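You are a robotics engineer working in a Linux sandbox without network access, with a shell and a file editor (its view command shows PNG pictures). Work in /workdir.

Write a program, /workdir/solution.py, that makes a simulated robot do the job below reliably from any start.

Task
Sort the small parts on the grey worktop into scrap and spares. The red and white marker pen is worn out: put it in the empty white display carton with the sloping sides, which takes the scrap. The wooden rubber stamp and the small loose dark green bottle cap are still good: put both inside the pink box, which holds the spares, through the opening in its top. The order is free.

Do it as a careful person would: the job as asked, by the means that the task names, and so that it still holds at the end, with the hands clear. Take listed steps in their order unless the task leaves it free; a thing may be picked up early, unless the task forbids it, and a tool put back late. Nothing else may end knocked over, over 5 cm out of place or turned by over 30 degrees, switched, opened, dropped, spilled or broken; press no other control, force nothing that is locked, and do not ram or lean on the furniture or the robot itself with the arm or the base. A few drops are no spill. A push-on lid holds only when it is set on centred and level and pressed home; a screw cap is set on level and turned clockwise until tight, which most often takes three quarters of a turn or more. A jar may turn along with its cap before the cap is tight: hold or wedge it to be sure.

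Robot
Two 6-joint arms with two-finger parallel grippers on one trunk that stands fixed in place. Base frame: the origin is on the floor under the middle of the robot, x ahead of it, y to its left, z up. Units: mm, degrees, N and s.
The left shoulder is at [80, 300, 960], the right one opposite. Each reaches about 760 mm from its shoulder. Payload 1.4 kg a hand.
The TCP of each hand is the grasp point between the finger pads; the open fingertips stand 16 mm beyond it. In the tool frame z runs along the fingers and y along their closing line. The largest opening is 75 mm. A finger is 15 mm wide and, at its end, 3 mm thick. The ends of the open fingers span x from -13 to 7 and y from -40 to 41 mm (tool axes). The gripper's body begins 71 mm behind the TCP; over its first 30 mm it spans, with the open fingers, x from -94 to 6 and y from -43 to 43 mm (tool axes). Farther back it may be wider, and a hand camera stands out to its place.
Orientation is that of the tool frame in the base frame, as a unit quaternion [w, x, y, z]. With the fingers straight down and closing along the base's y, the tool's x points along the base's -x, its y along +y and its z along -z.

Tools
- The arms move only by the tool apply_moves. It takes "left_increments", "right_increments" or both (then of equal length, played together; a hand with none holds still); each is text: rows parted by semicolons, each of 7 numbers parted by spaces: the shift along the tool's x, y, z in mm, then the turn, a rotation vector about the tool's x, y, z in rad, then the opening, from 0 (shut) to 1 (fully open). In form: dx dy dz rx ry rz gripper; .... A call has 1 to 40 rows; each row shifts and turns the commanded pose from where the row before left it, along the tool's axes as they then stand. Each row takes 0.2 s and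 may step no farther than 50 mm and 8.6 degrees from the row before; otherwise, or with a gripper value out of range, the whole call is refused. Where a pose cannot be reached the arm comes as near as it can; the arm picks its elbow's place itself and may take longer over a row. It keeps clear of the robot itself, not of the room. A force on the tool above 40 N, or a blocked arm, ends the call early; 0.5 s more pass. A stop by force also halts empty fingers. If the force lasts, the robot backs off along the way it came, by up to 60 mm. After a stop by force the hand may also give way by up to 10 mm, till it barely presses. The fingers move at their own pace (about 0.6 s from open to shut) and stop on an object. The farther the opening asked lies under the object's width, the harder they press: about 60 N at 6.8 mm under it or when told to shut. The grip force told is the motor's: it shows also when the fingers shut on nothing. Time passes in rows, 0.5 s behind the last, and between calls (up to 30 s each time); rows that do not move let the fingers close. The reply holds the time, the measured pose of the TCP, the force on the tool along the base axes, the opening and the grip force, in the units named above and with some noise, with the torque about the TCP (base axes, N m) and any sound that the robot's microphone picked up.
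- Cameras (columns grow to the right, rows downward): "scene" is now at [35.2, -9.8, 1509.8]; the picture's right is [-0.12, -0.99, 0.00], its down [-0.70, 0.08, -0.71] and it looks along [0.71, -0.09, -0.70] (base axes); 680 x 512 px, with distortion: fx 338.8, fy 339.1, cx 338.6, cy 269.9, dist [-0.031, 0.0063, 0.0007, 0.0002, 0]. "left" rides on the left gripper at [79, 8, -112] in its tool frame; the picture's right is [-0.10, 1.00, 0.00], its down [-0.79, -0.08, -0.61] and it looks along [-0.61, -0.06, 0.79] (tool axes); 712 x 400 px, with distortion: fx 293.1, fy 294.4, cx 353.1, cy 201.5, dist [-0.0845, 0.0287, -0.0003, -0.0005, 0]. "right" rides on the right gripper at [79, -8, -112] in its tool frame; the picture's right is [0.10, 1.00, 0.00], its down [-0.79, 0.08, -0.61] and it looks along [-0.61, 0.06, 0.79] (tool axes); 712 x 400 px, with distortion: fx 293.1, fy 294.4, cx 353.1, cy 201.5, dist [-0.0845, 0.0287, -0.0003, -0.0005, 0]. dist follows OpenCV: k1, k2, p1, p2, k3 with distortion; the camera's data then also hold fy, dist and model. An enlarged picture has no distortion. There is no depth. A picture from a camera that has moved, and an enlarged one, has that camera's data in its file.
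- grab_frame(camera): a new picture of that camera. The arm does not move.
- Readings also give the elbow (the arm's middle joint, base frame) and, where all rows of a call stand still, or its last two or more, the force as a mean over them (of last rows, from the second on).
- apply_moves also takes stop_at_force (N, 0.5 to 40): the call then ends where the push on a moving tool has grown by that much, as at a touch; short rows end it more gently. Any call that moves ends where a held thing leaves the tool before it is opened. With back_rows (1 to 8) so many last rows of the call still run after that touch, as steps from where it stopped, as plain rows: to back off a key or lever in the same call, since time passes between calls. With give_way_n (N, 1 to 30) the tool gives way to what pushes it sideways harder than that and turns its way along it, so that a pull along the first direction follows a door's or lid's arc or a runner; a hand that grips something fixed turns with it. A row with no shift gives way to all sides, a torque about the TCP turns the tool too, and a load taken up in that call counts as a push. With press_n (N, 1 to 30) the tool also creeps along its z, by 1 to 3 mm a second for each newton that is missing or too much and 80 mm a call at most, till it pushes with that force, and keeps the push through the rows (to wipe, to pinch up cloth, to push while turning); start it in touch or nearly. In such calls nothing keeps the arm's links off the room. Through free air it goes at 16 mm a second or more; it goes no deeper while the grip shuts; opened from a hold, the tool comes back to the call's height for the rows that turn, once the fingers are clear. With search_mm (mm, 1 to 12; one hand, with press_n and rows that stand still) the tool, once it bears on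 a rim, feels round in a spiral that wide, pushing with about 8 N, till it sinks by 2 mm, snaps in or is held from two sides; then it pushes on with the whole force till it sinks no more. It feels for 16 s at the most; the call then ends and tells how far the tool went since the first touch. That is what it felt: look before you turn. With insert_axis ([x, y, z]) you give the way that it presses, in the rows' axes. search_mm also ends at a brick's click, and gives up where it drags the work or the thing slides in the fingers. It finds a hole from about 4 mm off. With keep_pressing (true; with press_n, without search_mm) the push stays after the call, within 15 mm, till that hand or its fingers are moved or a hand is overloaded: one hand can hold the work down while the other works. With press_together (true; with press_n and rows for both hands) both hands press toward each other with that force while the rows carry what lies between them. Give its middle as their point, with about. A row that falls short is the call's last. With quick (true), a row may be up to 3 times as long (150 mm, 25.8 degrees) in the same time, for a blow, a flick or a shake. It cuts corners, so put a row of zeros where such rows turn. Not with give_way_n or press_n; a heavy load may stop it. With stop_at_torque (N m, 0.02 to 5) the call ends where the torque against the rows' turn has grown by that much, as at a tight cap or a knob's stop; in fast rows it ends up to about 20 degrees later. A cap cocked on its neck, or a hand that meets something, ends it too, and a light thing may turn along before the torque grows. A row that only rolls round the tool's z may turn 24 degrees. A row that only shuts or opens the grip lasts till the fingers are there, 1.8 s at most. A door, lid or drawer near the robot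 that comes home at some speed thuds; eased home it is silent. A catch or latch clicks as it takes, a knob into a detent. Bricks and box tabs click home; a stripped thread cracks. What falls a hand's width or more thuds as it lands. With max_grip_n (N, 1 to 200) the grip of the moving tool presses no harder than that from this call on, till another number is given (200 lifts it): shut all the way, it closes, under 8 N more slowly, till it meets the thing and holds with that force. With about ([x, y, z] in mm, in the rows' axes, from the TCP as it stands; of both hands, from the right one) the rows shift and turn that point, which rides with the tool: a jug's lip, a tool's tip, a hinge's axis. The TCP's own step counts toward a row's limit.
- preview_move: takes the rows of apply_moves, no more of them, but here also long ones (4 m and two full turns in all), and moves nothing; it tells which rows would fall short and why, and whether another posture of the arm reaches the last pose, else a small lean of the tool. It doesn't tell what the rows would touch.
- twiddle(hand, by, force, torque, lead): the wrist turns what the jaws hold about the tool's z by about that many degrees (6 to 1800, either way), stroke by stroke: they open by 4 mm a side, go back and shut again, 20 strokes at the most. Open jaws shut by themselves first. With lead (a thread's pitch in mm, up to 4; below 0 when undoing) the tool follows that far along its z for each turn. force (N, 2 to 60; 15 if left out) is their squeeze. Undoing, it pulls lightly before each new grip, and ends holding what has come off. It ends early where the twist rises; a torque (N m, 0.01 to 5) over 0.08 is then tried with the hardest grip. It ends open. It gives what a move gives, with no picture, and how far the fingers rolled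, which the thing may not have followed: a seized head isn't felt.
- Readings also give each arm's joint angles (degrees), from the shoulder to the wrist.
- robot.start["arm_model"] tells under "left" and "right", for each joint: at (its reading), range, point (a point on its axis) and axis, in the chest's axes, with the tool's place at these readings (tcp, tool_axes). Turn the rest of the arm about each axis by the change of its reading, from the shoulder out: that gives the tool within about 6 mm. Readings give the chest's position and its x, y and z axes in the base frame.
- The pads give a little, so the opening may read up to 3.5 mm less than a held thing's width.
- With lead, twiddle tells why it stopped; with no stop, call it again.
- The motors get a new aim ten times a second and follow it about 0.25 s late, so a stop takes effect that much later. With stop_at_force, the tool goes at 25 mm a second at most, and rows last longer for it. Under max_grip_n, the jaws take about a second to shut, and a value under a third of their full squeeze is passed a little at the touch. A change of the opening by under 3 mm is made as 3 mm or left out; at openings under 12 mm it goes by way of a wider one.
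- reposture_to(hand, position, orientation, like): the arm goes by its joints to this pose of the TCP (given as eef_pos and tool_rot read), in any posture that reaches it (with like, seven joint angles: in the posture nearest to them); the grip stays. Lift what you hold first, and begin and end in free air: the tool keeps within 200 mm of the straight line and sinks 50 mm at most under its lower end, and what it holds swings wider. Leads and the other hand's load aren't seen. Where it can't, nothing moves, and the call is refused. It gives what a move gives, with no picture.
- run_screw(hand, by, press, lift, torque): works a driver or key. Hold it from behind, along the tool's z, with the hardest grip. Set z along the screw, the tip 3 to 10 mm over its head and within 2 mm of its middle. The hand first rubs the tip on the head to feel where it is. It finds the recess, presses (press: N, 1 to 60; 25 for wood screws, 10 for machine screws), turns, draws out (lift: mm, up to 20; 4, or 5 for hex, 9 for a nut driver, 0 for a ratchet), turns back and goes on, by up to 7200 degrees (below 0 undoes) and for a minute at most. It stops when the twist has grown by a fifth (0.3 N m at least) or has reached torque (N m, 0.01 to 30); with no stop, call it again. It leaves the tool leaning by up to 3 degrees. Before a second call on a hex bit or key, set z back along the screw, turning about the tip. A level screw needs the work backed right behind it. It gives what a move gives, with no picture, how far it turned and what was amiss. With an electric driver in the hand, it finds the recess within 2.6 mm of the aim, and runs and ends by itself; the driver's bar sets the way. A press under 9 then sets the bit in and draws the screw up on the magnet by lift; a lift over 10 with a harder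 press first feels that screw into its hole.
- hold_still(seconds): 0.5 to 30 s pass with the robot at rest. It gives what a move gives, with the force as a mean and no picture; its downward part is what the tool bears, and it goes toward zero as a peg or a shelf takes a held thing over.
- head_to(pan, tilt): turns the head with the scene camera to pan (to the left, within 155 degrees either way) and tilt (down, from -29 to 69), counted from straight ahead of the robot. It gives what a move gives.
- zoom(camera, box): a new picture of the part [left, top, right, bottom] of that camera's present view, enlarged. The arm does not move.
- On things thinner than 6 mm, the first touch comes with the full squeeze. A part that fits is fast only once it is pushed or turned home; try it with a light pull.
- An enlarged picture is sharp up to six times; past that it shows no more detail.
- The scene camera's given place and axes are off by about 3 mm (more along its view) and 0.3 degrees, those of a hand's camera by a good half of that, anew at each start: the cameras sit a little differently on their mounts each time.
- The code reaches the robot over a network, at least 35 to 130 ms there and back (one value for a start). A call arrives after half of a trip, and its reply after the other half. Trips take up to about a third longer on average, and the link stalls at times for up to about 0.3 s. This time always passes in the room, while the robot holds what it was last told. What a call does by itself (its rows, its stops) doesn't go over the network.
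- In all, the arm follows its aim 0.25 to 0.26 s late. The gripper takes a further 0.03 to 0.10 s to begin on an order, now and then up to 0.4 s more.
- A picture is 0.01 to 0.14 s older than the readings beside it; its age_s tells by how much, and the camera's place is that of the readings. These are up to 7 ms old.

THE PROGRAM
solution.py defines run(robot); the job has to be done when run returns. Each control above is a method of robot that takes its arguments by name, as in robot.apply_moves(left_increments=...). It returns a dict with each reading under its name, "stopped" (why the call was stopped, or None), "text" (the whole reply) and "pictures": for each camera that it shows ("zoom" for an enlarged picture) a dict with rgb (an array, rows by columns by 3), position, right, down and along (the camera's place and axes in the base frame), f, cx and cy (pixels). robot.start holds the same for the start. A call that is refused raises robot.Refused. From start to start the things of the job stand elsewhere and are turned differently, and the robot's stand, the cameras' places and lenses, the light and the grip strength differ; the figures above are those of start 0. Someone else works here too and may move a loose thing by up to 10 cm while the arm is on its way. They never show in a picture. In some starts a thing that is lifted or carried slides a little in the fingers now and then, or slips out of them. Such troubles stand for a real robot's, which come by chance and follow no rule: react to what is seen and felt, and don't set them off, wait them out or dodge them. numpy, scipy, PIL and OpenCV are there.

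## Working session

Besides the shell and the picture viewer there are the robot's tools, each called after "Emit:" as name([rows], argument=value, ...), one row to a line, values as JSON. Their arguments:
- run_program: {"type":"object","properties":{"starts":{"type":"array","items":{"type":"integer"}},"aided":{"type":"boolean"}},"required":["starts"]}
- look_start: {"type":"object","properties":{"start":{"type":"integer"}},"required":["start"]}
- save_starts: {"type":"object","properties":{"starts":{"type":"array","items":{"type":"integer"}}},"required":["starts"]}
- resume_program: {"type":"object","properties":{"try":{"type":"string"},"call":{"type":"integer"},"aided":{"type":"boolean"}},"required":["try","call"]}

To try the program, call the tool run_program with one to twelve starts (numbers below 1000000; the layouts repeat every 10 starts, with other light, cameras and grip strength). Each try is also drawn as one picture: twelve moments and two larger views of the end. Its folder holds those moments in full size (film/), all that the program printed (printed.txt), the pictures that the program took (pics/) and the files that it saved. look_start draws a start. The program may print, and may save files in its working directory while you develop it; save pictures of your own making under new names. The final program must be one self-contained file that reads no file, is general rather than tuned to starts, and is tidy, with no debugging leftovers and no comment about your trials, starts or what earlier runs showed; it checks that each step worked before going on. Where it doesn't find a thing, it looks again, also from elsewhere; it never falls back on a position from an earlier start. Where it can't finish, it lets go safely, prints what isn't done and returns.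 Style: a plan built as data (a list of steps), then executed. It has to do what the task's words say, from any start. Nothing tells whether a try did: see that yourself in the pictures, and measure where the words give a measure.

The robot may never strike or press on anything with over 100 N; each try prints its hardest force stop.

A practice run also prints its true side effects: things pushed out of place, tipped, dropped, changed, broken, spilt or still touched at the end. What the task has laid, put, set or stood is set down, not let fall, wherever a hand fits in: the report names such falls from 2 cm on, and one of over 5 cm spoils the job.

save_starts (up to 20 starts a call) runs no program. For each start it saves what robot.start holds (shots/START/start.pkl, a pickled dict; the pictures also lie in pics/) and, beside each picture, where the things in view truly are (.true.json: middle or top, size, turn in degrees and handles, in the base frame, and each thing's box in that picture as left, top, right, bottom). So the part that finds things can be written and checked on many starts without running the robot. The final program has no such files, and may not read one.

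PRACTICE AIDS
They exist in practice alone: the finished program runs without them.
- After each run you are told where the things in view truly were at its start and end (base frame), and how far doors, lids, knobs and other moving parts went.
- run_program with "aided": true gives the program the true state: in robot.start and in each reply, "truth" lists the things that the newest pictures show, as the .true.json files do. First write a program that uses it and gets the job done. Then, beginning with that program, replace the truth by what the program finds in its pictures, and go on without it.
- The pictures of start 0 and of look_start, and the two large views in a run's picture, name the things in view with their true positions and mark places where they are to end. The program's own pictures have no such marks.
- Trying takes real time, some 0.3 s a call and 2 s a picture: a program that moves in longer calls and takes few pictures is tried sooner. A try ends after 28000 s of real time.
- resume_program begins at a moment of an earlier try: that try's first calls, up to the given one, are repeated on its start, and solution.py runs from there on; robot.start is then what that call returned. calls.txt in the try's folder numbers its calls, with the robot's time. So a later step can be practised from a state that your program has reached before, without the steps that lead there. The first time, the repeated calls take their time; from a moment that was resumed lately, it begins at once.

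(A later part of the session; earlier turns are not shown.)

```bash
cd /workdir; cat dev/p3_see.py
```

```text
# ---------------------------------------------------------------- pictures

def band(value, low, high, soft):
    return ramp(value, low - soft, low + soft) * ramp(value, high + soft, high - soft)


def sample(image, pixels):
    """The image at the given pixels (..., 2), interpolated; 0 outside it."""
    flat = pixels.reshape(-1, 2).astype(np.float32)
    padded = np.zeros((-(-max(len(flat), 1) // 512) * 512, 2), np.float32)
    padded[:len(flat)] = np.clip(flat, -9, 9999)
    values = cv2.remap(image, padded.reshape(-1, 512, 2), None, cv2.INTER_LINEAR)
    return values.reshape((-1,) + image.shape[2:])[:len(flat)].reshape(pixels.shape[:-1] + image.shape[2:])


class View:
    """A picture without distortion, with its camera's pose and its colours sorted into classes."""

    def __init__(self, picture, grey=None):
        self.focal = np.array([picture["f"], picture.get("fy", picture["f"])])
        self.centre = np.array([picture["cx"], picture["cy"]])
        rgb = picture["rgb"]
        if "dist" in picture:
            matrix = np.vstack([np.c_[np.diag(self.focal), self.centre], UP])
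            rgb = cv2.undistort(rgb, matrix, np.asarray(picture["dist"], float))
        self.rgb = rgb = rgb.astype(np.float32)
        self.leave_out(np.pad(np.zeros(np.subtract(rgb.shape[:2], 2), np.uint8), 1, constant_values=1))
        axes = np.column_stack([picture[key] for key in ("right", "down", "along")])
        self.pose = shift(*picture["position"])
        self.pose[:3, :3] = Rotation.from_matrix(axes).as_matrix()
        self.grey = self.worktop_grey() if grey is None else grey
        self.classes = self.colour_classes()
        mix = np.array([[0.33, 0.34, 0.33], [1.2, -1.2, 0.0], [0.0, -1.2, 1.2]], np.float32)
        self.tones = cv2.GaussianBlur(rgb * (80 / self.grey).astype(np.float32), (0, 0), 0.8) @ mix.T

    def leave_out(self, hidden):
        self.hidden, self.blurs = hidden, {}
        self.margin = cv2.distanceTransform(1 - hidden, cv2.DIST_L2, 3)

    def cover(self, solids, pose):
        """Leaves out the part of the picture that these pieces fill."""
        for solid in solids:
            pixels = np.clip(self.project(carry(pose, solid.points)), -9999, 9999).astype(np.int32)
            cv2.fillConvexPoly(self.hidden, cv2.convexHull(pixels), 1)
        self.leave_out(self.hidden)

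    def project(self, points, pose=None):
        local = carry(invert(self.pose if pose is None else pose), points)
        return self.centre + self.focal * local[..., :2] / np.maximum(local[..., 2:], 1.0)

    def shows(self, pixels, border=2):
        return sample(self.margin, pixels) > border

    def worktop_grey(self):
        """The worktop's colour here: the light and the camera's cast are judged by it."""
        x, y = grid(np.arange(430, 850, 7.0), np.arange(-350, 250, 7.0))
        pixels = self.project(np.c_[x, y, np.full(len(x), TOP)])
        colours = sample(cv2.blur(self.rgb, (5, 5)), pixels[self.shows(pixels)])
        if len(colours) < 200:
            colours = self.rgb[::5, ::5].reshape(-1, 3)
        logs = np.log(colours + 6)
        plain = (np.abs(logs[:, 0] - logs[:, 1] + 0.1) < 0.2) & (np.abs(logs[:, 2] - logs[:, 1] - 0.2) < 0.25)
        logs = logs[plain] if plain.sum() > 50 else logs
        logs = logs[logs.mean(1) >= np.percentile(logs.mean(1), 30)]
        return np.exp(np.median(logs - logs[:, 1:2], axis=0) + np.median(logs[:, 1]))

    def colour_classes(self):
        logs = np.log((cv2.GaussianBlur(self.rgb, (0, 0), 1.0) + 6) / self.grey)
        red, blue, light = logs[..., 0] - logs[..., 1], logs[..., 2] - logs[..., 1], logs.mean(2)
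        hue, depth = np.degrees(np.arctan2(blue, red)), np.hypot(red, blue)
        maps = {PINK: band(hue, 10, 50, 4) * ramp(depth, 0.3, 0.45),
                RED: band(hue, -28, 10, 4) * ramp(depth, 0.3, 0.45),
                WOOD: band(hue, -71, -30, 5) * ramp(depth, 0.2, 0.32),
                GREEN: band(hue, -165, -95, 7) * ramp(depth, 0.1, 0.22) * ramp(light, 0.1, -0.2),
                KHAKI: band(hue, -105, -50, 10) * band(depth, 0.09, 0.5, 0.04) * ramp(light, 0.3, 0.0),
                WHITE: ramp(light, -0.1, 0.35) * ramp(depth, 0.32, 0.2)}
        return [maps[colour].astype(np.float32) for colour in sorted(maps)]

    def blurred(self, sigma):
        """The colour classes and the edge tensor (xx, xy, yy), as seen with that much blur."""
        if sigma not in self.blurs:
            tones = cv2.GaussianBlur(self.tones, (0, 0), 0.8)
            dx, dy = (cv2.Sobel(tones, cv2.CV_32F, i, 1 - i) / 8 for i in (1, 0))
            tensor = np.dstack([(a * b).sum(2) for a, b in ((dx, dx), (dx, dy), (dy, dy))])
            power = tensor[..., :1] + tensor[..., 2:]
            shown = (self.margin > 2).astype(np.float32)
            tensor *= shown[..., None] / (power + 6 * np.median(power) + 4)
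            self.blurs[sigma] = ([shown * cv2.GaussianBlur(image, (0, 0), sigma) for image in self.classes],
                                 shown[..., None] * cv2.GaussianBlur(tensor, (0, 0), sigma) * (1 + sigma / 4))
        return self.blurs[sigma]


def screens_of(things, but):
    return [(shape.solids, pose) for shape, pose in things.items() if shape is not but]


class Marks:
    """The points of a thing that a camera at eye would see: coloured spots, edges, and a halo round it."""

    def __init__(self, shape, pose, eye, screens=(), spacing=None):
        own_eye = carry(invert(pose), eye[None])[0]
        self.colour = shape.colour
        facing = (unit(own_eye - shape.spots) * shape.normals).sum(1) > 0.25
        spots, colours = shape.spots[facing], shape.colours[facing]
        seen = ~shape.hides(own_eye, spots, -0.3)
        edges, directions = shape.edges(own_eye, spacing or shape.grain)
        side = unit(np.cross(directions, edges - own_eye)) * max(shape.grain / 2, 4)
        halo = np.vstack([edges + side, edges - side])
        halo = halo[~shape.hides(own_eye, own_eye + 2 * (halo - own_eye), 2.0)]
        spots, colours = carry(pose, spots[seen]), colours[seen]
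        edges, directions, halo = carry(pose, edges), directions @ pose[:3, :3].T, carry(pose, halo)
        self.whole = len(edges)
        open_to = [self.unscreened(points, eye, screens) for points in (spots, edges, halo)]
        self.spots, self.colours = spots[open_to[0]], colours[open_to[0]]
        self.edges, self.directions, self.halo = edges[open_to[1]], directions[open_to[1]], halo[open_to[2]]

    @staticmethod
    def unscreened(points, eye, screens):
        seen = np.ones(len(points), bool)
        for solids, pose in screens:
            local = carry(invert(pose), np.vstack([eye, points]))
            for solid in solids:
                seen &= ~solid.hides(local[0], local[1:], 1.0)
        return seen

    def normals(self, view, camera):
        step = view.project(self.edges + self.directions, camera) - view.project(self.edges, camera)
        return unit(step)[:, ::-1] * (1, -1)

    def colour_match(self, view, cameras, sigma):
        """How well the colours agree, up to 1, for each pose of the camera."""
        classes = view.blurred(sigma)[0]
        pixels = view.project(self.spots, cameras)
        shares = []
        for colour in np.unique(self.colours):
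            own = pixels[:, self.colours == colour]
            shares.append((sample(classes[colour], own).sum(1), view.shows(own).sum(1)))
        hits, counts = np.moveaxis(np.array(shares, float).reshape(-1, 2, len(cameras)), 1, 0)
        weights = np.sqrt(counts)
        inside = (hits / np.maximum(weights, 1)).sum(0) / np.maximum(weights.sum(0), 3)
        pixels = view.project(self.halo, cameras)
        return inside - sample(classes[self.colour], pixels).sum(1) / np.maximum(view.shows(pixels).sum(1), 5)

    def edge_match(self, view, cameras, sigma):
        """How well the edges agree, up to about 1, for each pose of the camera."""
        x, y = self.normals(view, cameras[len(cameras) // 2]).T
        pixels = view.project(self.edges, cameras)
        tensor = sample(view.blurred(sigma)[1], pixels)
        across = (tensor * np.c_[x * x, 2 * x * y, y * y]).sum(-1)
        agreeing = 1.5 * across - 0.5 * (tensor[..., 0] + tensor[..., 2])
        return agreeing.sum(1) / np.maximum(view.shows(pixels).sum(1), 10)

    def match(self, view, cameras, sigma):
        return self.colour_match(view, cameras, sigma) + self.edge_match(view, cameras, sigma)

    def measure(self, view, camera, reach):
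        """Finds the picture's edge next to each edge point: pixel, normal and weight."""
        pixels, normals = view.project(self.edges, camera), self.normals(view, camera)
        offsets = np.arange(-reach - 1.5, reach + 1.6, 0.5)
        places = pixels[:, None] + offsets[:, None] * normals[:, None]
        profile = np.mean([sample(view.tones, places + k * normals[:, None, ::-1] * (1, -1))
                           for k in (-1.5, 0, 1.5)], axis=0)
        slope = np.linalg.norm(profile[:, 2:] - profile[:, :-2], axis=2)
        before, here, after = slope[:, :-2], slope[:, 1:-1], slope[:, 2:]
        offsets = offsets[2:-2]
        merit = np.sqrt(here) * (here >= before) * (here > after) * np.exp(-0.5 * (offsets / (0.7 * reach)) ** 2)
        best = np.arange(len(pixels)), merit.argmax(1)
        bend = np.minimum(before[best] - 2 * here[best] + after[best], -1e-6)
        offset = offsets[best[1]] + 0.25 * np.clip((before[best] - after[best]) / bend, -1, 1)
        weight = ramp(here[best], 1.2, 4.0) * (merit[best] > 0) * view.shows(pixels, reach + 3)
        return pixels + offset[:, None] * normals, normals, weight


@dataclass(eq=False)
class Freedom:
    """How far a pose may be changed to fit a picture: spreads for the six numbers of a nudge."""
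    pose: np.ndarray
    spread: tuple
    pivot: np.ndarray = None
    step: np.ndarray = field(default_factory=lambda: np.zeros(6))

    def fitted(self, change=0.0):
        return nudge(self.pose[:3, 3] if self.pivot is None else self.pivot, self.step + change) @ self.pose


FIXED = (1e-4,) * 6


def on_level(slide, swing, height=1e-4):
    return slide, slide, height, 1e-4, 1e-4, swing


def fit_edges(view, camera, things, screens=(), reaches=(8, 5, 3, 2, 2)):
    """Moves the camera and the things (shape: Freedom) till their edges lie on the picture's.

    Gives, for each thing, the share of its edge points in view that were met, and their number."""
    freedoms = [camera] + list(things.values())
    probes = np.vstack([np.zeros(6), 0.01 * np.eye(6)])
    prior = np.concatenate([freedom.spread for freedom in freedoms]) ** -2.0
    support = {}
    for reach in reaches:
        found = []
        for shape, freedom in things.items():
            others = [(other.solids, f.fitted()) for other, f in things.items() if other is not shape]
            marks = Marks(shape, freedom.fitted(), camera.fitted()[:3, 3], list(screens) + others, shape.grain / 3)
            in_view = view.shows(view.project(marks.edges, camera.fitted()), reach + 3).sum()
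            found.append((carry(invert(freedom.fitted()), marks.edges), in_view,
                          *marks.measure(view, camera.fitted(), reach)))
        for _ in range(4):
            steps = np.concatenate([freedom.step for freedom in freedoms])
            matrix, vector = np.diag(prior), -prior * steps
            for k, ((shape, freedom), (points, in_view, pixels, normals, weight)) in enumerate(
                    zip(things.items(), found), 1):
                seen = np.concatenate([view.project(carry(freedom.fitted(), points), camera.fitted(probes)),
                                       view.project(carry(freedom.fitted(probes[1:]), points), camera.fitted())])
                misses = ((seen - pixels) * normals).sum(-1)
                slopes = (misses[1:] - misses[0]) / 0.01
                trust = weight * np.maximum(1 - (misses[0] / (0.9 * reach)) ** 2, 0) ** 2 / reach ** 2
                columns = np.r_[0:6, 6 * k:6 * k + 6]
                matrix[np.ix_(columns, columns)] += (slopes * trust) @ slopes.T
                vector[columns] -= slopes @ (trust * misses[0])
                support[shape] = (weight * (np.abs(misses[0]) < 1.2)).sum() / max(in_view, 1), in_view
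            for freedom, change in zip(freedoms, np.linalg.solve(matrix, vector).reshape(-1, 6)):
                freedom.step = freedom.step + change
    return support


def search(view, shape, rests, area=WORK_AREA, level=TOP, screens=(), keep=4):
    """The likeliest poses of a thing that rests at the given height, as (match, pose), best first."""
    pitch, tile = shape.grain * 0.7 + 1, 110.0
    offsets = shift(*grid(*[np.arange(-tile / 2, tile / 2, pitch)] * 2))
    sigma = 2.0 if shape.grain < 10 else 4.0
    found = []
    for x, y in zip(*grid(*(np.arange(low + tile / 2, high + tile / 2, tile) for low, high in area))):
        around = np.c_[tuple(grid(*(c + np.arange(-70, 70, 4.0) for c in (x, y)), [level + shape.middle[2]]))]
        if sample(view.classes[shape.colour], view.project(around)).sum() < 4:
            continue
        for rest, period in rests:
            for yaw in np.arange(0, period, 12):
                pose = shift(x, y, level) @ turn("z", yaw) @ rest
                marks = Marks(shape, pose, view.pose[:3, 3], screens, 1.5 * shape.grain)
                match = marks.match(view, invert(offsets) @ view.pose, sigma)
                found.append((match.max(), offsets[match.argmax()] @ pose))
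    best = []
    for match, pose in sorted(found, key=lambda entry: -entry[0]):
        steps = [np.abs(difference(pose, other)) for _, other in best]
        if len(best) < keep and all(step[:3].max() > 20 or step[3:].max() > 20 for step in steps):
            best.append((match, pose))
    return best


def settle(view, shape, pose, screens=(), reaches=(6, 4, 3, 2, 2)):
    """Fits a resting thing to a picture, starting near it. Gives how well it fits, up to 2, and its pose."""
    pivot = carry(pose, shape.middle[None])[0]
    scale = view.focal[0] / np.linalg.norm(pivot - view.pose[:3, 3])
    x, y, yaw = grid(np.arange(-6, 7, 2.0), np.arange(-6, 7, 2.0), np.arange(-9, 10, 3.0))
    motions = nudge(pivot, np.c_[x, y, 0 * x, 0 * x, 0 * x, yaw])
    match = Marks(shape, pose, view.pose[:3, 3], screens).match(view, invert(motions) @ view.pose, round(1 + scale))
    freedom = Freedom(motions[match.argmax()] @ pose, on_level(10, 10), pivot)
    share, _ = fit_edges(view, Freedom(view.pose, FIXED), {shape: freedom}, screens, reaches)[shape]
    colours = Marks(shape, freedom.fitted(), view.pose[:3, 3], screens).colour_match(view, view.pose[None], 1)[0]
    return share + colours, freedom.fitted()


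def align(view, camera, things, rng):
    """Brings a camera whose pose is only roughly known close enough for fit_edges."""
    spread = np.array(camera.spread, float)
    scatter = np.diag(spread ** 2) * 1.5
    for sigma, rounds in ((8, 4), (4, 3), (2, 3)):
        pose = camera.fitted()
        marks = {shape: Marks(shape, place, pose[:3, 3], screens_of(things, shape)) for shape, place in things.items()}
        for _ in range(rounds):
            changes = rng.multivariate_normal(np.zeros(6), scatter, 400)
            changes[200] = 0
            cameras = camera.fitted(changes)
            merit = -0.02 * (((camera.step + changes) / spread) ** 2).sum(1)
            for shape, mark in marks.items():
                in_view = view.shows(view.project(mark.edges, pose)).sum() / max(mark.whole, 1)
                if in_view > 0.15:
                    merit += min(2 * in_view, 1) * mark.match(view, cameras, sigma)
            best = changes[np.argsort(-merit)[:25]]
            camera.step = camera.step + best.mean(0)
            scatter = 0.25 * scatter + 1.1 * np.cov(best.T)
```

```bash
cd /workdir; cat dev/p4_arm.py dev/p5_plan.py
```

```text
# ---------------------------------------------------------------- the arms

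UPPER_ARM, FOREARM, WRIST = 264.0, np.array([245.0, 60.0]), 73.9
WRIST_TO_TCP = np.array([44.0, 0.0, 166.4])
JOINT_LOW = np.array([-120.0, -85.0, 2.0, -87.0, -72.0, -117.0])
JOINT_HIGH = np.array([120.0, 115.0, 170.0, 87.0, 72.0, 117.0])
STICKING = np.array([0.12, 0.45, 0.3, 0.3, 0.15, 0.15])  # how far a moving joint trails its aim, at the least
WIDEST = 75.0


class Trouble(Exception):
    """A step has not worked; the plan has to be made anew."""


def pointing(heading, tilt):
    """The tool with level jaws and its fingers tilted from straight down towards the heading."""
    return turn("z", heading) @ turn("y", 180.0 - np.asarray(tilt))


class Arm:
    """One arm. Its poses are those of the room as the cameras see it, not those of its readings."""

    def __init__(self, robot, side):
        self.robot, self.side = robot, side
        start = robot.start
        self.base = np.add(start["chest position"], start["arm_model"][side]["point"][1])
        self.base[:2] = np.add(start["chest position"], start["arm_model"][side]["point"][0])[:2]
        self.note(start)
        self.aim, self.opening = self.read, WIDEST
        self.mount = invert(self.read) @ View(start["pictures"][side]).pose
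        self.offset, self.twist = np.zeros(3), np.eye(4)
        self.doubt = 40                   # mm by which a part of the hand may be elsewhere than thought
        self.grey = None                  # the worktop's colour as the hand's camera sees it
        self.holding = self.grip = None   # the held thing, and the pose of the tool in its frame
        outward = np.sign(self.base[1])
        self.parked = shift(self.base[0] + 160, self.base[1] + 90 * outward, TOP + 150) @ pointing(30 * outward, 10)

    def note(self, reply):
        self.read = shift(*reply[self.side + "_eef_pos"])
        self.read[:3, :3] = Rotation.from_quat(np.roll(reply[self.side + "_tool_rot"], -1)).as_matrix()
        self.width = reply[self.side + "_width"]

    @property
    def pose(self):
        return self.seen(self.read)

    def seen(self, read):
        return shift(*self.offset) @ read @ self.twist

    def as_read(self, pose):
        read = (pose.reshape(-1, 4) @ self.twist.T).reshape(pose.shape)
        read[..., :3, 3] -= self.offset
        return read

    def correct(self, read, true):
        """Takes in where the hand truly is at a reading."""
        self.offset, self.twist = true[:3, 3] - read[:3, 3], np.eye(4)
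        self.twist[:3, :3] = read[:3, :3].T @ true[:3, :3]

    def forward(self, joints):
        swing, shoulder, elbow, pitch, yaw, roll = np.moveaxis(joints, -1, 0)
        return self.seen(shift(*self.base) @ turn("z", swing) @ shift(20) @ turn("y", shoulder)
                         @ shift(z=UPPER_ARM) @ turn("y", elbow - 90) @ shift(FOREARM[0], 0, FOREARM[1])
                         @ turn("y", pitch) @ shift(WRIST) @ turn("z", yaw) @ turn("x", roll) @ turn("y", 90)
                         @ shift(*WRIST_TO_TCP))

    def inverse(self, pose):
        """The joint angles for poses, and the room that is left to the nearest limit, in degrees."""
        x, y, z, place = np.moveaxis(self.as_read(pose)[..., :3, :], (-1, -2), (0, 1))
        wrist = [place[i] - WRIST_TO_TCP[0] * x[i] - WRIST_TO_TCP[2] * z[i] - self.base[i] for i in range(3)]
        out = np.hypot(wrist[0], wrist[1])
        cos, sin = wrist[0] / out, wrist[1] / out
        pitch = np.arctan2(-z[2], cos * z[0] + sin * z[1])
        yaw = np.arcsin(np.clip(cos * z[1] - sin * z[0], -1, 1))
        roll = np.arctan2(cos * x[1] - sin * x[0], cos * y[1] - sin * y[0])
        out, high = out - 20 - WRIST * np.cos(pitch), wrist[2] + WRIST * np.sin(pitch)
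        span, forearm = np.hypot(out, high), np.hypot(*FOREARM)
        bend = np.arccos(np.clip((span ** 2 - UPPER_ARM ** 2 - forearm ** 2) / (2 * UPPER_ARM * forearm), -1, 1))
        shoulder = np.arctan2(out, high) - np.arctan2(forearm * np.sin(bend), UPPER_ARM + forearm * np.cos(bend))
        elbow = bend + np.arctan2(FOREARM[1], FOREARM[0])
        joints = np.degrees(np.stack([np.arctan2(sin, cos), shoulder, elbow,
                                      pitch + np.pi / 2 - shoulder - elbow, yaw, roll], -1))
        room = np.minimum(joints - JOINT_LOW, JOINT_HIGH - joints).min(-1)
        return joints, np.minimum(room, (UPPER_ARM + forearm - span) / 2 - 1)

    def within_reach(self, pose):
        """The pose, leaned outward and drawn back as little as it takes for the arm to get there."""
        lean, back = grid(np.arange(0, 61, 2.0), np.arange(0, 151, 6.0))
        out = unit(np.r_[pose[:2, 3] - self.base[:2], 0])
        poses = nudge(pose[:3, 3], np.c_[np.outer(-back, out), np.outer(lean, np.cross(out, UP))]) @ pose
        return poses[(lean + back + 40 * np.maximum(2 - self.inverse(poses)[1], 0)).argmin()]

    def climb(self, pose, rise):
        """The way from a pose straight up, as nearly as the arm can go it."""
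        return [self.within_reach(shift(z=z) @ pose) for z in np.linspace(0, rise, int(rise / 15) + 2)]

    def swing(self, start, end):
        return list(self.forward(np.linspace(self.inverse(start)[0], self.inverse(end)[0], 20)))

    def send(self, aims, **options):
        """Plays the commanded poses as rows. Gives the reason if the robot stopped."""
        rows = []
        for aim in aims:
            step = difference(np.eye(4), invert(self.aim) @ aim)
            rows.append(" ".join(f"{v:.5f}" for v in (*step[:3], *np.radians(step[3:]), self.opening / WIDEST)))
            self.aim = aim
        for first in range(0, len(rows), 40):
            reply = self.robot.apply_moves(**{self.side + "_increments": ";".join(rows[first:first + 40])}, **options)
            self.note(reply)
            if reply["stopped"]:
                self.aim = self.read
                return reply["stopped"]
        lag = np.abs(difference(self.read, self.aim))
        if lag[:3].max() > 20 or lag[3:].max() > 5:
            self.aim = self.read
        return None

    def follow(self, path, pace=24.0, keep_lag=False, **options):
        """Goes through the poses at that many mm a row, starting and ending gently."""
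        aims = self.as_read(np.array(path))
        if keep_lag:
            lag = difference(self.read, self.aim)
            aims = np.array([nudge(aim[:3, 3], lag) @ aim for aim in aims])
        aims = np.concatenate([self.aim[None], aims])
        steps = np.array([difference(a, b) for a, b in zip(aims, aims[1:])])
        lengths = np.maximum(np.linalg.norm(steps[:, :3], axis=1), 4 * np.linalg.norm(steps[:, 3:], axis=1)) + 1e-6
        ends = np.cumsum(lengths)
        count = int(ends[-1] / pace) + 1
        strides = np.minimum(np.minimum(np.arange(1, count + 3), np.arange(count + 2, 0, -1)), 3.0)
        strides = strides if count > 1 else np.ones(1)
        places = np.minimum(np.cumsum(strides) / strides.sum() * ends[-1], ends[-1])
        rows = [nudge(aims[k, :3, 3], steps[k] * (1 - (ends[k] - place) / lengths[k])) @ aims[k]
                for place, k in zip(places, np.searchsorted(ends, places))]
        return self.send(rows + rows[-1:], **options)

    def inch(self, pose, **options):
        """A short move that makes up for the joints' sag and friction."""
        now, aimed, wanted = self.inverse(np.array([self.pose, self.seen(self.aim), pose]))[0]
        way = np.sign(wanted - now) * (np.abs(wanted - now) > 0.2)
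        lag = np.where((aimed - now) * way < STICKING * np.abs(way), STICKING * way, aimed - now)
        return self.follow([self.forward(wanted + lag)], pace=8, **options)

    def set_jaws(self, opening, **options):
        self.opening = opening
        return self.send([self.aim] * (2 if opening else 6), **options)


# ---------------------------------------------------------------- room for the hand

def hand_points(opening):
    """Points on the hand: those of the fingers' ends, and those of all the rest."""
    ends, rest = [], []
    heights, backs, thicknesses = np.array(FINGER, float)[::-1].T
    for z in (16, 12, 8, 4, 0, -5, -10, -15, -20, -25, -30, -40, -50, -60, -75):
        back, thick = np.interp(z, heights, backs), np.interp(z, heights, thicknesses)
        (ends if z >= -30 else rest).extend(
            (x, side * (opening / 2 + y), z) for x in (7, back) for y in (0, thick) for side in (-1, 1))
    rest += itertools.product((6,), np.linspace(-43, 43, 7), (-60, -80, -101))
    rest += itertools.product((-25, -60, -94), (-43, 0, 43), (-60, -101))
    rest += itertools.product(np.arange(-10, 75, 10), (-12, 12), (-116,))
    rest += [(x, y, z) for x, z in ((69, -122), (78, -113), (88, -104), (95, -111), (102, -119), (84, -138))
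             for y in (-20, 0, 20)]
    rest += [(55 * np.cos(a) - 44, 55 * np.sin(a), z) for a in np.arange(10) * np.pi / 5 for z in (-150, -210)]
    return np.array(ends, float), np.array(rest, float)


# Grades of clearance, from tight to ample: sideways and upward room in mm for the fingers'
# ends and a held thing, the same for the rest of the hand, and what making do with it costs.
GRADES = [((2, 0.5), (6, 4), 14.0), ((4, 1), (10, 7), 5.0), ((6, 1), (14, 11), 2.0), ((10, 1), (22, 16), 0.0)]
CELL, CORNER, CELLS = 2.0, np.array([100.0, -700.0]), (450, 700)


class Terrain:
    """The heights of the things on the worktop. What clears them can also leave straight upward."""

    def __init__(self, things, known_area):
        self.heights = np.full(CELLS, TOP, np.float32)
        for shape, pose in things.items():
            points = carry(pose, shape.skin)
            np.maximum.at(self.heights.reshape(-1), self.cells(points[:, 0], points[:, 1]), points[:, 2])
        x, y = (CORNER[i] + CELL * index for i, index in enumerate(np.indices(CELLS)))
        (near, far), (right, left) = known_area
        self.unknown = (x > far) | ((x > near) & ((y < right) | (y > left)))
        self.widenings = {}

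    @staticmethod
    def cells(x, y):
        i, j = (np.clip(((v - CORNER[k]) / CELL + 0.5).astype(np.int32), 0, CELLS[k] - 1) for k, v in enumerate((x, y)))
        return i * CELLS[1] + j

    def widened(self, margin):
        if margin not in self.widenings:
            reach = np.arange(-(margin // CELL), margin // CELL + 1) * CELL
            disc = (np.hypot(*np.meshgrid(reach, reach)) <= margin + 0.9).astype(np.uint8)
            self.widenings[margin] = np.where(self.unknown, TOP + 200, cv2.dilate(self.heights, disc)).reshape(-1)
        return self.widenings[margin]

    def lifts(self, poses, points, margins):
        """For each (sideways, upward) margin: how far each pose must rise for the points to keep it."""
        points = np.c_[points, np.ones(len(points))].T.astype(np.float32)
        poses = np.reshape(poses, (-1, 4, 4)).astype(np.float32)
        lifts = np.zeros((len(margins), len(poses)))
        for first in range(0, len(poses), 1000):
            x, y, z = (poses[first:first + 1000, k] @ points for k in range(3))
            cells = self.cells(x, y)
            for k, (sideways, upward) in enumerate(margins):
                lifts[k, first:first + 1000] = (self.widened(sideways)[cells] - z).max(1) + upward
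        return lifts

    def hand_lifts(self, tools, opening):
        """For each grade of clearance: how far each pose of the hand must rise."""
        return np.maximum(*(self.lifts(tools, points, [grade[k] for grade in GRADES])
                            for k, points in enumerate(hand_points(opening))))


# ---------------------------------------------------------------- ways to hold and to set down

@dataclass(eq=False)
class Part:
    """A thing to be put away, and the ways to hold it."""
    shape: Shape
    home: Shape
    width: float        # between the pads when it is held
    squeeze: float      # N
    open_to_take: float
    open_to_leave: float
    grips: np.ndarray   # poses of the tool in the thing's frame
    costs: np.ndarray   # of each grip
    twins: np.ndarray   # the motions that leave the thing as it is


def pen_part():
    place, tilt, flip, depth = grid([-40, -20, 0, 14, 36], np.arange(-30, 56, 5.0), [0, 180], [7.0, 5.0])
    grips = shift(place) @ pointing(flip, tilt)
    tips = carry(grips, np.array([(7.0, 0, 16), (-8.0, 0, 16)]))[..., 2].min(1)
    grips = shift(z=-tips - depth) @ grips @ shift(2)
    costs = (place / 22.0) ** 2 + 1.5 * (place > 20) + 1.5 * (7 - depth) + (tilt / 35) ** 2
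    return Part(PEN, CARTON, 17, 30, 44, 31, grips, costs, turn("x", np.arange(-15, 16, 7.5)))


def cap_part():
    height, tilt, depth = grid([14.0, 19.0, 22.0], np.arange(-60, 151, 5.0), [5.0, 8.0])
    grips = shift(z=height) @ pointing(0, tilt) @ shift(1, 0, -depth)
    costs = ((height - 17) / 4) ** 2 + (depth - 5) / 2
    spins = turn("z", np.arange(0, 360, 7.5))
    return Part(CAP, BOX, 24, 15, 50, 30, grips, costs, np.concatenate([spins, shift(z=28) @ turn("x", 180) @ spins]))


def stamp_part():
    heading, tilt, roll, depth = grid(np.arange(0, 360, 10.0), np.r_[-30:40:10, 40:70:5, 70:130:10], [-15, 0, 15], [3, 7])
    grips = shift(z=61) @ pointing(heading, tilt) @ turn("z", roll) @ shift((9 - depth) / 2, 0, -depth)
    return Part(STAMP, BOX, 32, 30, 62, 45, grips, np.abs(roll) / 6 + (depth - 3) / 3, np.eye(4)[None])


PARTS = {part.shape: part for part in (pen_part(), cap_part(), stamp_part())}
SLOT_MIDDLE = sum(SLOT) / 2
FLOORS = {BOX: 4.0, CARTON: 3.0}


def laid(shape, frames, attitudes, level):
    """The thing in each attitude, with its middle over its frame's origin and its lowest point at that level."""
    settled = np.array([shape.settled(attitude) for attitude in attitudes])
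    return (shift(z=level) @ frames[:, None] @ settled).reshape(-1, 4, 4)


def berths(shape, end):
    """Poses in which to let a thing go, in its container's frame, and their costs.

    The cap and the stamp share the opening of the box: end tells which end of it is meant."""
    if shape is PEN:
        x, y, yaw = grid([-24, -12, 0, 12, 24], [-20, -10, 0, 10], np.r_[54:127:6, 234:307:6])
        pitch, roll = grid([-16, -8, 0, 8, 16], [-30, -15, 0, 15, 30])
        attitudes, costs = turn("y", pitch) @ turn("x", roll), np.abs(pitch) / 2.5 + np.abs(roll) / 20
    elif shape is CAP:
        x, y, yaw = grid(SLOT_MIDDLE + np.arange(-10, 11, 2), end * np.array([24, 31, 38]), np.arange(0, 360, 7.5))
        pitch, roll = grid([-8, 0, 8, 16], [-12, 0, 12])
        attitudes, costs = turn("y", -pitch) @ turn("x", roll), (pitch ** 2 + roll ** 2) / 50
    else:
        x, y, yaw = grid([SLOT_MIDDLE], end * np.array([17, 20, 23]), [80, 90, 100, 260, 270, 280])
        pitch, roll = grid([-10, 0, 10], [-10, 0, 10])
        attitudes, costs = turn("y", pitch) @ turn("x", roll), np.hypot(pitch, roll) / 2.5
    return laid(shape, shift(x, y) @ turn("z", yaw), attitudes, FLOORS[PARTS[shape].home]), np.tile(costs, len(x))


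def stopovers(shape, spots, lying):
    """Poses in which to let a thing go on the worktop, their costs, and the poses it then settles in."""
    step = {PEN: 20, CAP: 10, STAMP: 30}[shape]
    spot, yaw = grid(np.arange(len(spots)), np.arange(0, 180 if shape is STAMP and not lying else 360, step))
    frames = shift(*spots[spot].T) @ turn("z", yaw)
    upright = shape.rests[0][0]
    ways = [(upright, upright, 0.0)]
    if lying and shape is STAMP:
        ways += [(turn("x", tilt), upright, 4.0) for tilt in (-18, 18)] + [(shape.rests[1][0],) * 2 + (0.0,)]
    released, settled, costs = zip(*ways)
    return laid(shape, frames, released, TOP), np.tile(costs, len(frames)), laid(shape, frames, settled, TOP)


def combined(poses, grips):
    """Every pose with every grip: (poses, grips, 4, 4)."""
    product = poses.reshape(-1, 4).astype(np.float32) @ np.hstack(grips).astype(np.float32)
    return product.reshape(len(poses), 4, len(grips), 4).swapaxes(1, 2)


def posture_costs(arm, tools, rise):
    """The cost of the arm's postures at the poses and that far above them; infinite where out of reach."""
    joints, room = arm.inverse(tools)
    above = tools.copy()
    above[..., 2, 3] += rise
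    room = np.minimum(room, arm.inverse(above)[1] + 3)
    costs = 12 * ramp(room, 14, 0) ** 2 + (joints[..., 4] / 50) ** 2 + (joints[..., 5] / 90) ** 2
    return np.where(room > 3, costs, np.inf)


def in_reach(arm, tools):
    near = (tools[..., 2, 2] < -0.2) & (np.abs(tools[..., 2, 1]) < 0.55)
    near[near] = arm.inverse(tools[near])[1] > 3
    return near


def taking_costs(arm, part, terrain, poses, grips):
    """The cost of taking the thing at each pose with each grip."""
    tools = combined(poses, grips)
    costs = np.full(tools.shape[:2], np.inf)
    able = in_reach(arm, tools)
    fits = terrain.hand_lifts(tools[able], part.open_to_take) <= 0.1
    clearance = np.where(fits, np.array([[grade[2]] for grade in GRADES]), np.inf).min(0)
    costs[able] = clearance + posture_costs(arm, tools[able], 45)
    return costs


def leaving_costs(arm, part, terrain, poses, grips, rise):
    """The cost of letting the thing go at each pose with each grip, and how far above the pose that must be."""
    own = terrain.lifts(poses, part.shape.hull, [(grade[0][0], -2.0) for grade in GRADES])
    usable = own[0] < 40
    costs, drops = np.full((2, len(poses), len(grips)), np.inf)
    if usable.any():
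        tools = combined(poses[usable], grips)
        able = in_reach(arm, tools)
        where = np.flatnonzero(usable)[np.nonzero(able)[0]], np.nonzero(able)[1]
        tools = tools[able]
        lifts = np.maximum(terrain.hand_lifts(tools, part.open_to_leave - 6), 0)
        each = 0.35 * lifts + 2.5 * np.maximum(lifts - 14, 0) + np.array([[grade[2]] for grade in GRADES])
        each[(lifts > 40) | (own[:, where[0]] > lifts)] = np.inf
        drops[where] = lifts[each.argmin(0), np.arange(len(tools))]
        tools[:, 2, 3] += drops[where]
        costs[where] = each.min(0) + posture_costs(arm, tools, np.maximum(rise - drops[where], 20))
    return costs, drops


# ---------------------------------------------------------------- the plan

STOPOVER_COST = 16.0
CAP_FIRST_COST = 12.0   # the cap may roll to where the stamp is to stand


@dataclass
class Step:
    """Take a thing with one hand and set it down: in its container, or on the worktop on its way there."""
    shape: Shape
    side: str
    container: Shape     # None for the worktop
    end: int
    grasp: np.ndarray    # pose of the tool, in the frame of the thing as it lies
    goal: np.ndarray     # pose in which the thing is let go
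    cost: float


class Planner:
    def __init__(self, arms, things, known_area, spots):
        self.arms, self.things, self.known_area, self.spots = arms, things, known_area, spots
        self.terrains = {}

    def moved(self, shape, pose):
        return Planner(self.arms, {**self.things, shape: pose}, self.known_area, self.spots)

    def terrain(self, without=None):
        if without not in self.terrains:
            things = {shape: pose for shape, pose in self.things.items() if shape is not without}
            self.terrains[without] = Terrain(things, self.known_area)
        return self.terrains[without]

    def taking(self, arm, part):
        """For each grip: the least cost of taking the thing where it lies, and the grasp that has it."""
        costs = taking_costs(arm, part, self.terrain(), self.things[part.shape] @ part.twins, part.grips)
        return costs.min(0) + part.costs, part.twins[costs.argmin(0)] @ part.grips

    def leaving(self, arm, part, grips, goals, goal_costs, rise):
        """For each grip: the least cost of setting the thing down, the goal that has it, and the drop there."""
        best = []
        for some in np.array_split(grips, len(grips) * len(goals) // 300000 + 1):
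            costs, drops = leaving_costs(arm, part, self.terrain(part.shape), goals, some, rise)
            costs += goal_costs[:, None]
            choice = costs.argmin(0), np.arange(len(some))
            best.append((costs[choice], goals[choice[0]], drops[choice]))
        return map(np.concatenate, zip(*best))

    def berths(self, part, end):
        poses, costs = berths(part.shape, end)
        return self.things[part.home] @ poses, costs, 65 if part.home is BOX else 45

    def transfer(self, arm, part, container, end, goals):
        """The best step from where the thing lies to one of the goals; None if there is none."""
        costs, grasps = self.taking(arm, part)
        able = np.flatnonzero(costs < min(costs.min() + 14, 1e9))
        if not len(able):
            return None
        more, poses, _ = self.leaving(arm, part, part.grips[able], *goals)
        k = (costs[able] + more).argmin()
        step = Step(part.shape, arm.side, container, end, grasps[able[k]], poses[k], costs[able[k]] + more[k])
        return step if np.isfinite(step.cost) else None

    def goals(self, step):
        """The poses that would do for a step's goal, their costs, and the room needed above them."""
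        if step.container:
            return self.berths(PARTS[step.shape], step.end)
        changes = np.column_stack(grid([0], [0], [0], [-4, 0, 4], [-4, 0, 4], [-10, 0, 10]))
        poses = nudge(carry(step.goal, step.shape.middle[None])[0], changes) @ step.goal
        poses[:, 2, 3] += TOP - carry(poses, step.shape.corners)[..., 2].min(1)
        return poses, np.abs(changes) @ [0, 0, 0, 1, 1, 0.3], 45

    def renew(self, arm, step):
        """The step with the grasp that is best now."""
        return self.transfer(arm, PARTS[step.shape], step.container, step.end, self.goals(step))

    def release(self, arm, goals, steady):
        """The best pose in which to let go of the held thing; None if there is none.

        steady is the cost of each mm and each degree by which the hand would have to change its place."""
        poses, costs, rise = goals
        more, drops = leaving_costs(arm, PARTS[arm.holding], self.terrain(), poses, arm.grip[None], rise)
        changes = poses @ arm.grip - arm.pose
        costs = costs + more[:, 0] + steady * (np.linalg.norm(changes[:, :2, 3], axis=1)
                                               + 40 * np.linalg.norm(changes[:, :3, :3], axis=(1, 2)))
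        k = costs.argmin()
        return shift(z=drops[k, 0]) @ poses[k] if np.isfinite(costs[k]) else None

    def free_spots(self, shape):
        """A few places on the worktop where the thing has room to stand for a while."""
        room = shape.radius + 18
        ring = np.array([(r * np.cos(a), r * np.sin(a), TOP) for a in np.arange(16) * np.pi / 8 for r in (room, room / 2)])
        free = self.spots[self.terrain(shape).lifts(shift(*self.spots.T), ring, [(10, 0)])[0] < 0.5]
        spots = []
        for spot in sorted(free, key=lambda p: max(np.linalg.norm(p - arm.base[:2]) for arm in self.arms)):
            if len(spots) < (14 if shape is CAP else 6) and all(np.linalg.norm(spot - p) > 45 for p in spots):
                spots.append(spot)
        return np.array(spots).reshape(-1, 2)

    def detour(self, part, end):
        """The best first step of a way that leads over one or two stops on the worktop."""
        spots = self.free_spots(part.shape)
        if not len(spots):
            return None
        goals, goal_costs, settled = stopovers(part.shape, spots, self.things[part.shape][2, 2] < 0.9)
        terrain, tables = self.terrain(part.shape), []
        for arm in self.arms:
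            take = taking_costs(arm, part, terrain, settled, part.grips) + part.costs
            useful = np.flatnonzero(take.min(0) < 14)
            if len(useful):
                leave = leaving_costs(arm, part, terrain, goals, part.grips[useful], 45)[0] + goal_costs[:, None]
                finish = next(self.leaving(arm, part, part.grips[useful], *self.berths(part, end)))
                tables.append((take[:, useful], leave, finish))
        onward = np.full(len(goals), np.inf)
        for _ in range(2):
            for take, leave, finish in tables:
                further = (leave + onward[:, None]).min(0) + STOPOVER_COST
                onward = np.minimum(onward, (take + np.minimum(finish, further)).min(1))
        goals = goals, goal_costs + onward + STOPOVER_COST, 45
        return cheapest(self.transfer(arm, part, None, end, goals) for arm in self.arms)

    def way(self, shape, end, stops=2):
        """The steps that take one thing to its container; None if there are none."""
        part = PARTS[shape]
        step = cheapest(self.transfer(arm, part, part.home, end, self.berths(part, end)) for arm in self.arms)
        if stops and (step is None or step.cost > STOPOVER_COST + 10):
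            step = cheapest([step, self.detour(part, end)])
        if step is None or step.container:
            return step and [step]
        onward = self.moved(shape, come_to_rest(shape, step.goal)).way(shape, end, stops - 1)
        return onward and [step] + onward

    def ends(self, shape):
        """The ends of the box's opening that a thing may take."""
        if shape is PEN:
            return [0]
        other = STAMP if shape is CAP else CAP
        if is_home(other, self.things):
            return [-1 if middle_in(other, BOX, self.things)[1] > 0 else 1]
        return [-1, 1]

    def plan(self, shapes):
        """The steps that put away as many of these things as can be, in the easiest order."""
        queue, least = [(0.0, [], self, tuple(shapes))], {}
        while True:
            queue.sort(key=lambda entry: entry[0] + sum(least.get(shape, 0) for shape in entry[3]))
            cost, steps, planner, left = queue.pop(0)
            if not left:
                return steps
            queue.append((cost + 1000 * len(left), steps, planner, ()))
            for shape in left:
                for end in planner.ends(shape):
                    way = planner.way(shape, end)
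                    if way:
                        least[shape] = min(least.get(shape, np.inf), way[0].cost + 2)
                        after = planner.moved(shape, come_to_rest(shape, way[-1].goal, PARTS[shape].home))
                        more = way[0].cost + CAP_FIRST_COST * (shape is CAP and STAMP in left)
                        queue.append((cost + more, steps + way, after, tuple(s for s in left if s is not shape)))


def cheapest(steps):
    return min((step for step in steps if step), key=lambda step: step.cost, default=None)


def heading(pose):
    return np.degrees(np.arctan2(pose[1, 0] - pose[0, 1], pose[0, 0] + pose[1, 1]))


def come_to_rest(shape, pose, container=None):
    """Where a thing will lie that is let go in that pose, over the worktop or in a container."""
    upright = shape.rests[0][0]
    frame = pose @ invert(upright)
    if frame[2, 2] > 0.8:
        pose = shift(*frame[:3, 3]) @ turn("z", heading(frame)) @ upright
    return shift(z=TOP + FLOORS.get(container, 0) - carry(pose, shape.corners)[:, 2].min()) @ pose


def middle_in(shape, container, things):
    return carry(invert(things[container]) @ things[shape], shape.middle[None])[0]


def is_home(shape, things):
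    """Whether the thing rests on the floor of its container."""
    if shape not in PARTS or shape not in things or PARTS[shape].home not in things:
        return False
    home = PARTS[shape].home
    corners = carry(invert(things[home]) @ things[shape], shape.corners)
    within = (np.abs(corners[:, :2]) < home.corners[:, :2].max(0) + 4).all()
    return within and corners[:, 2].min() < 15
```

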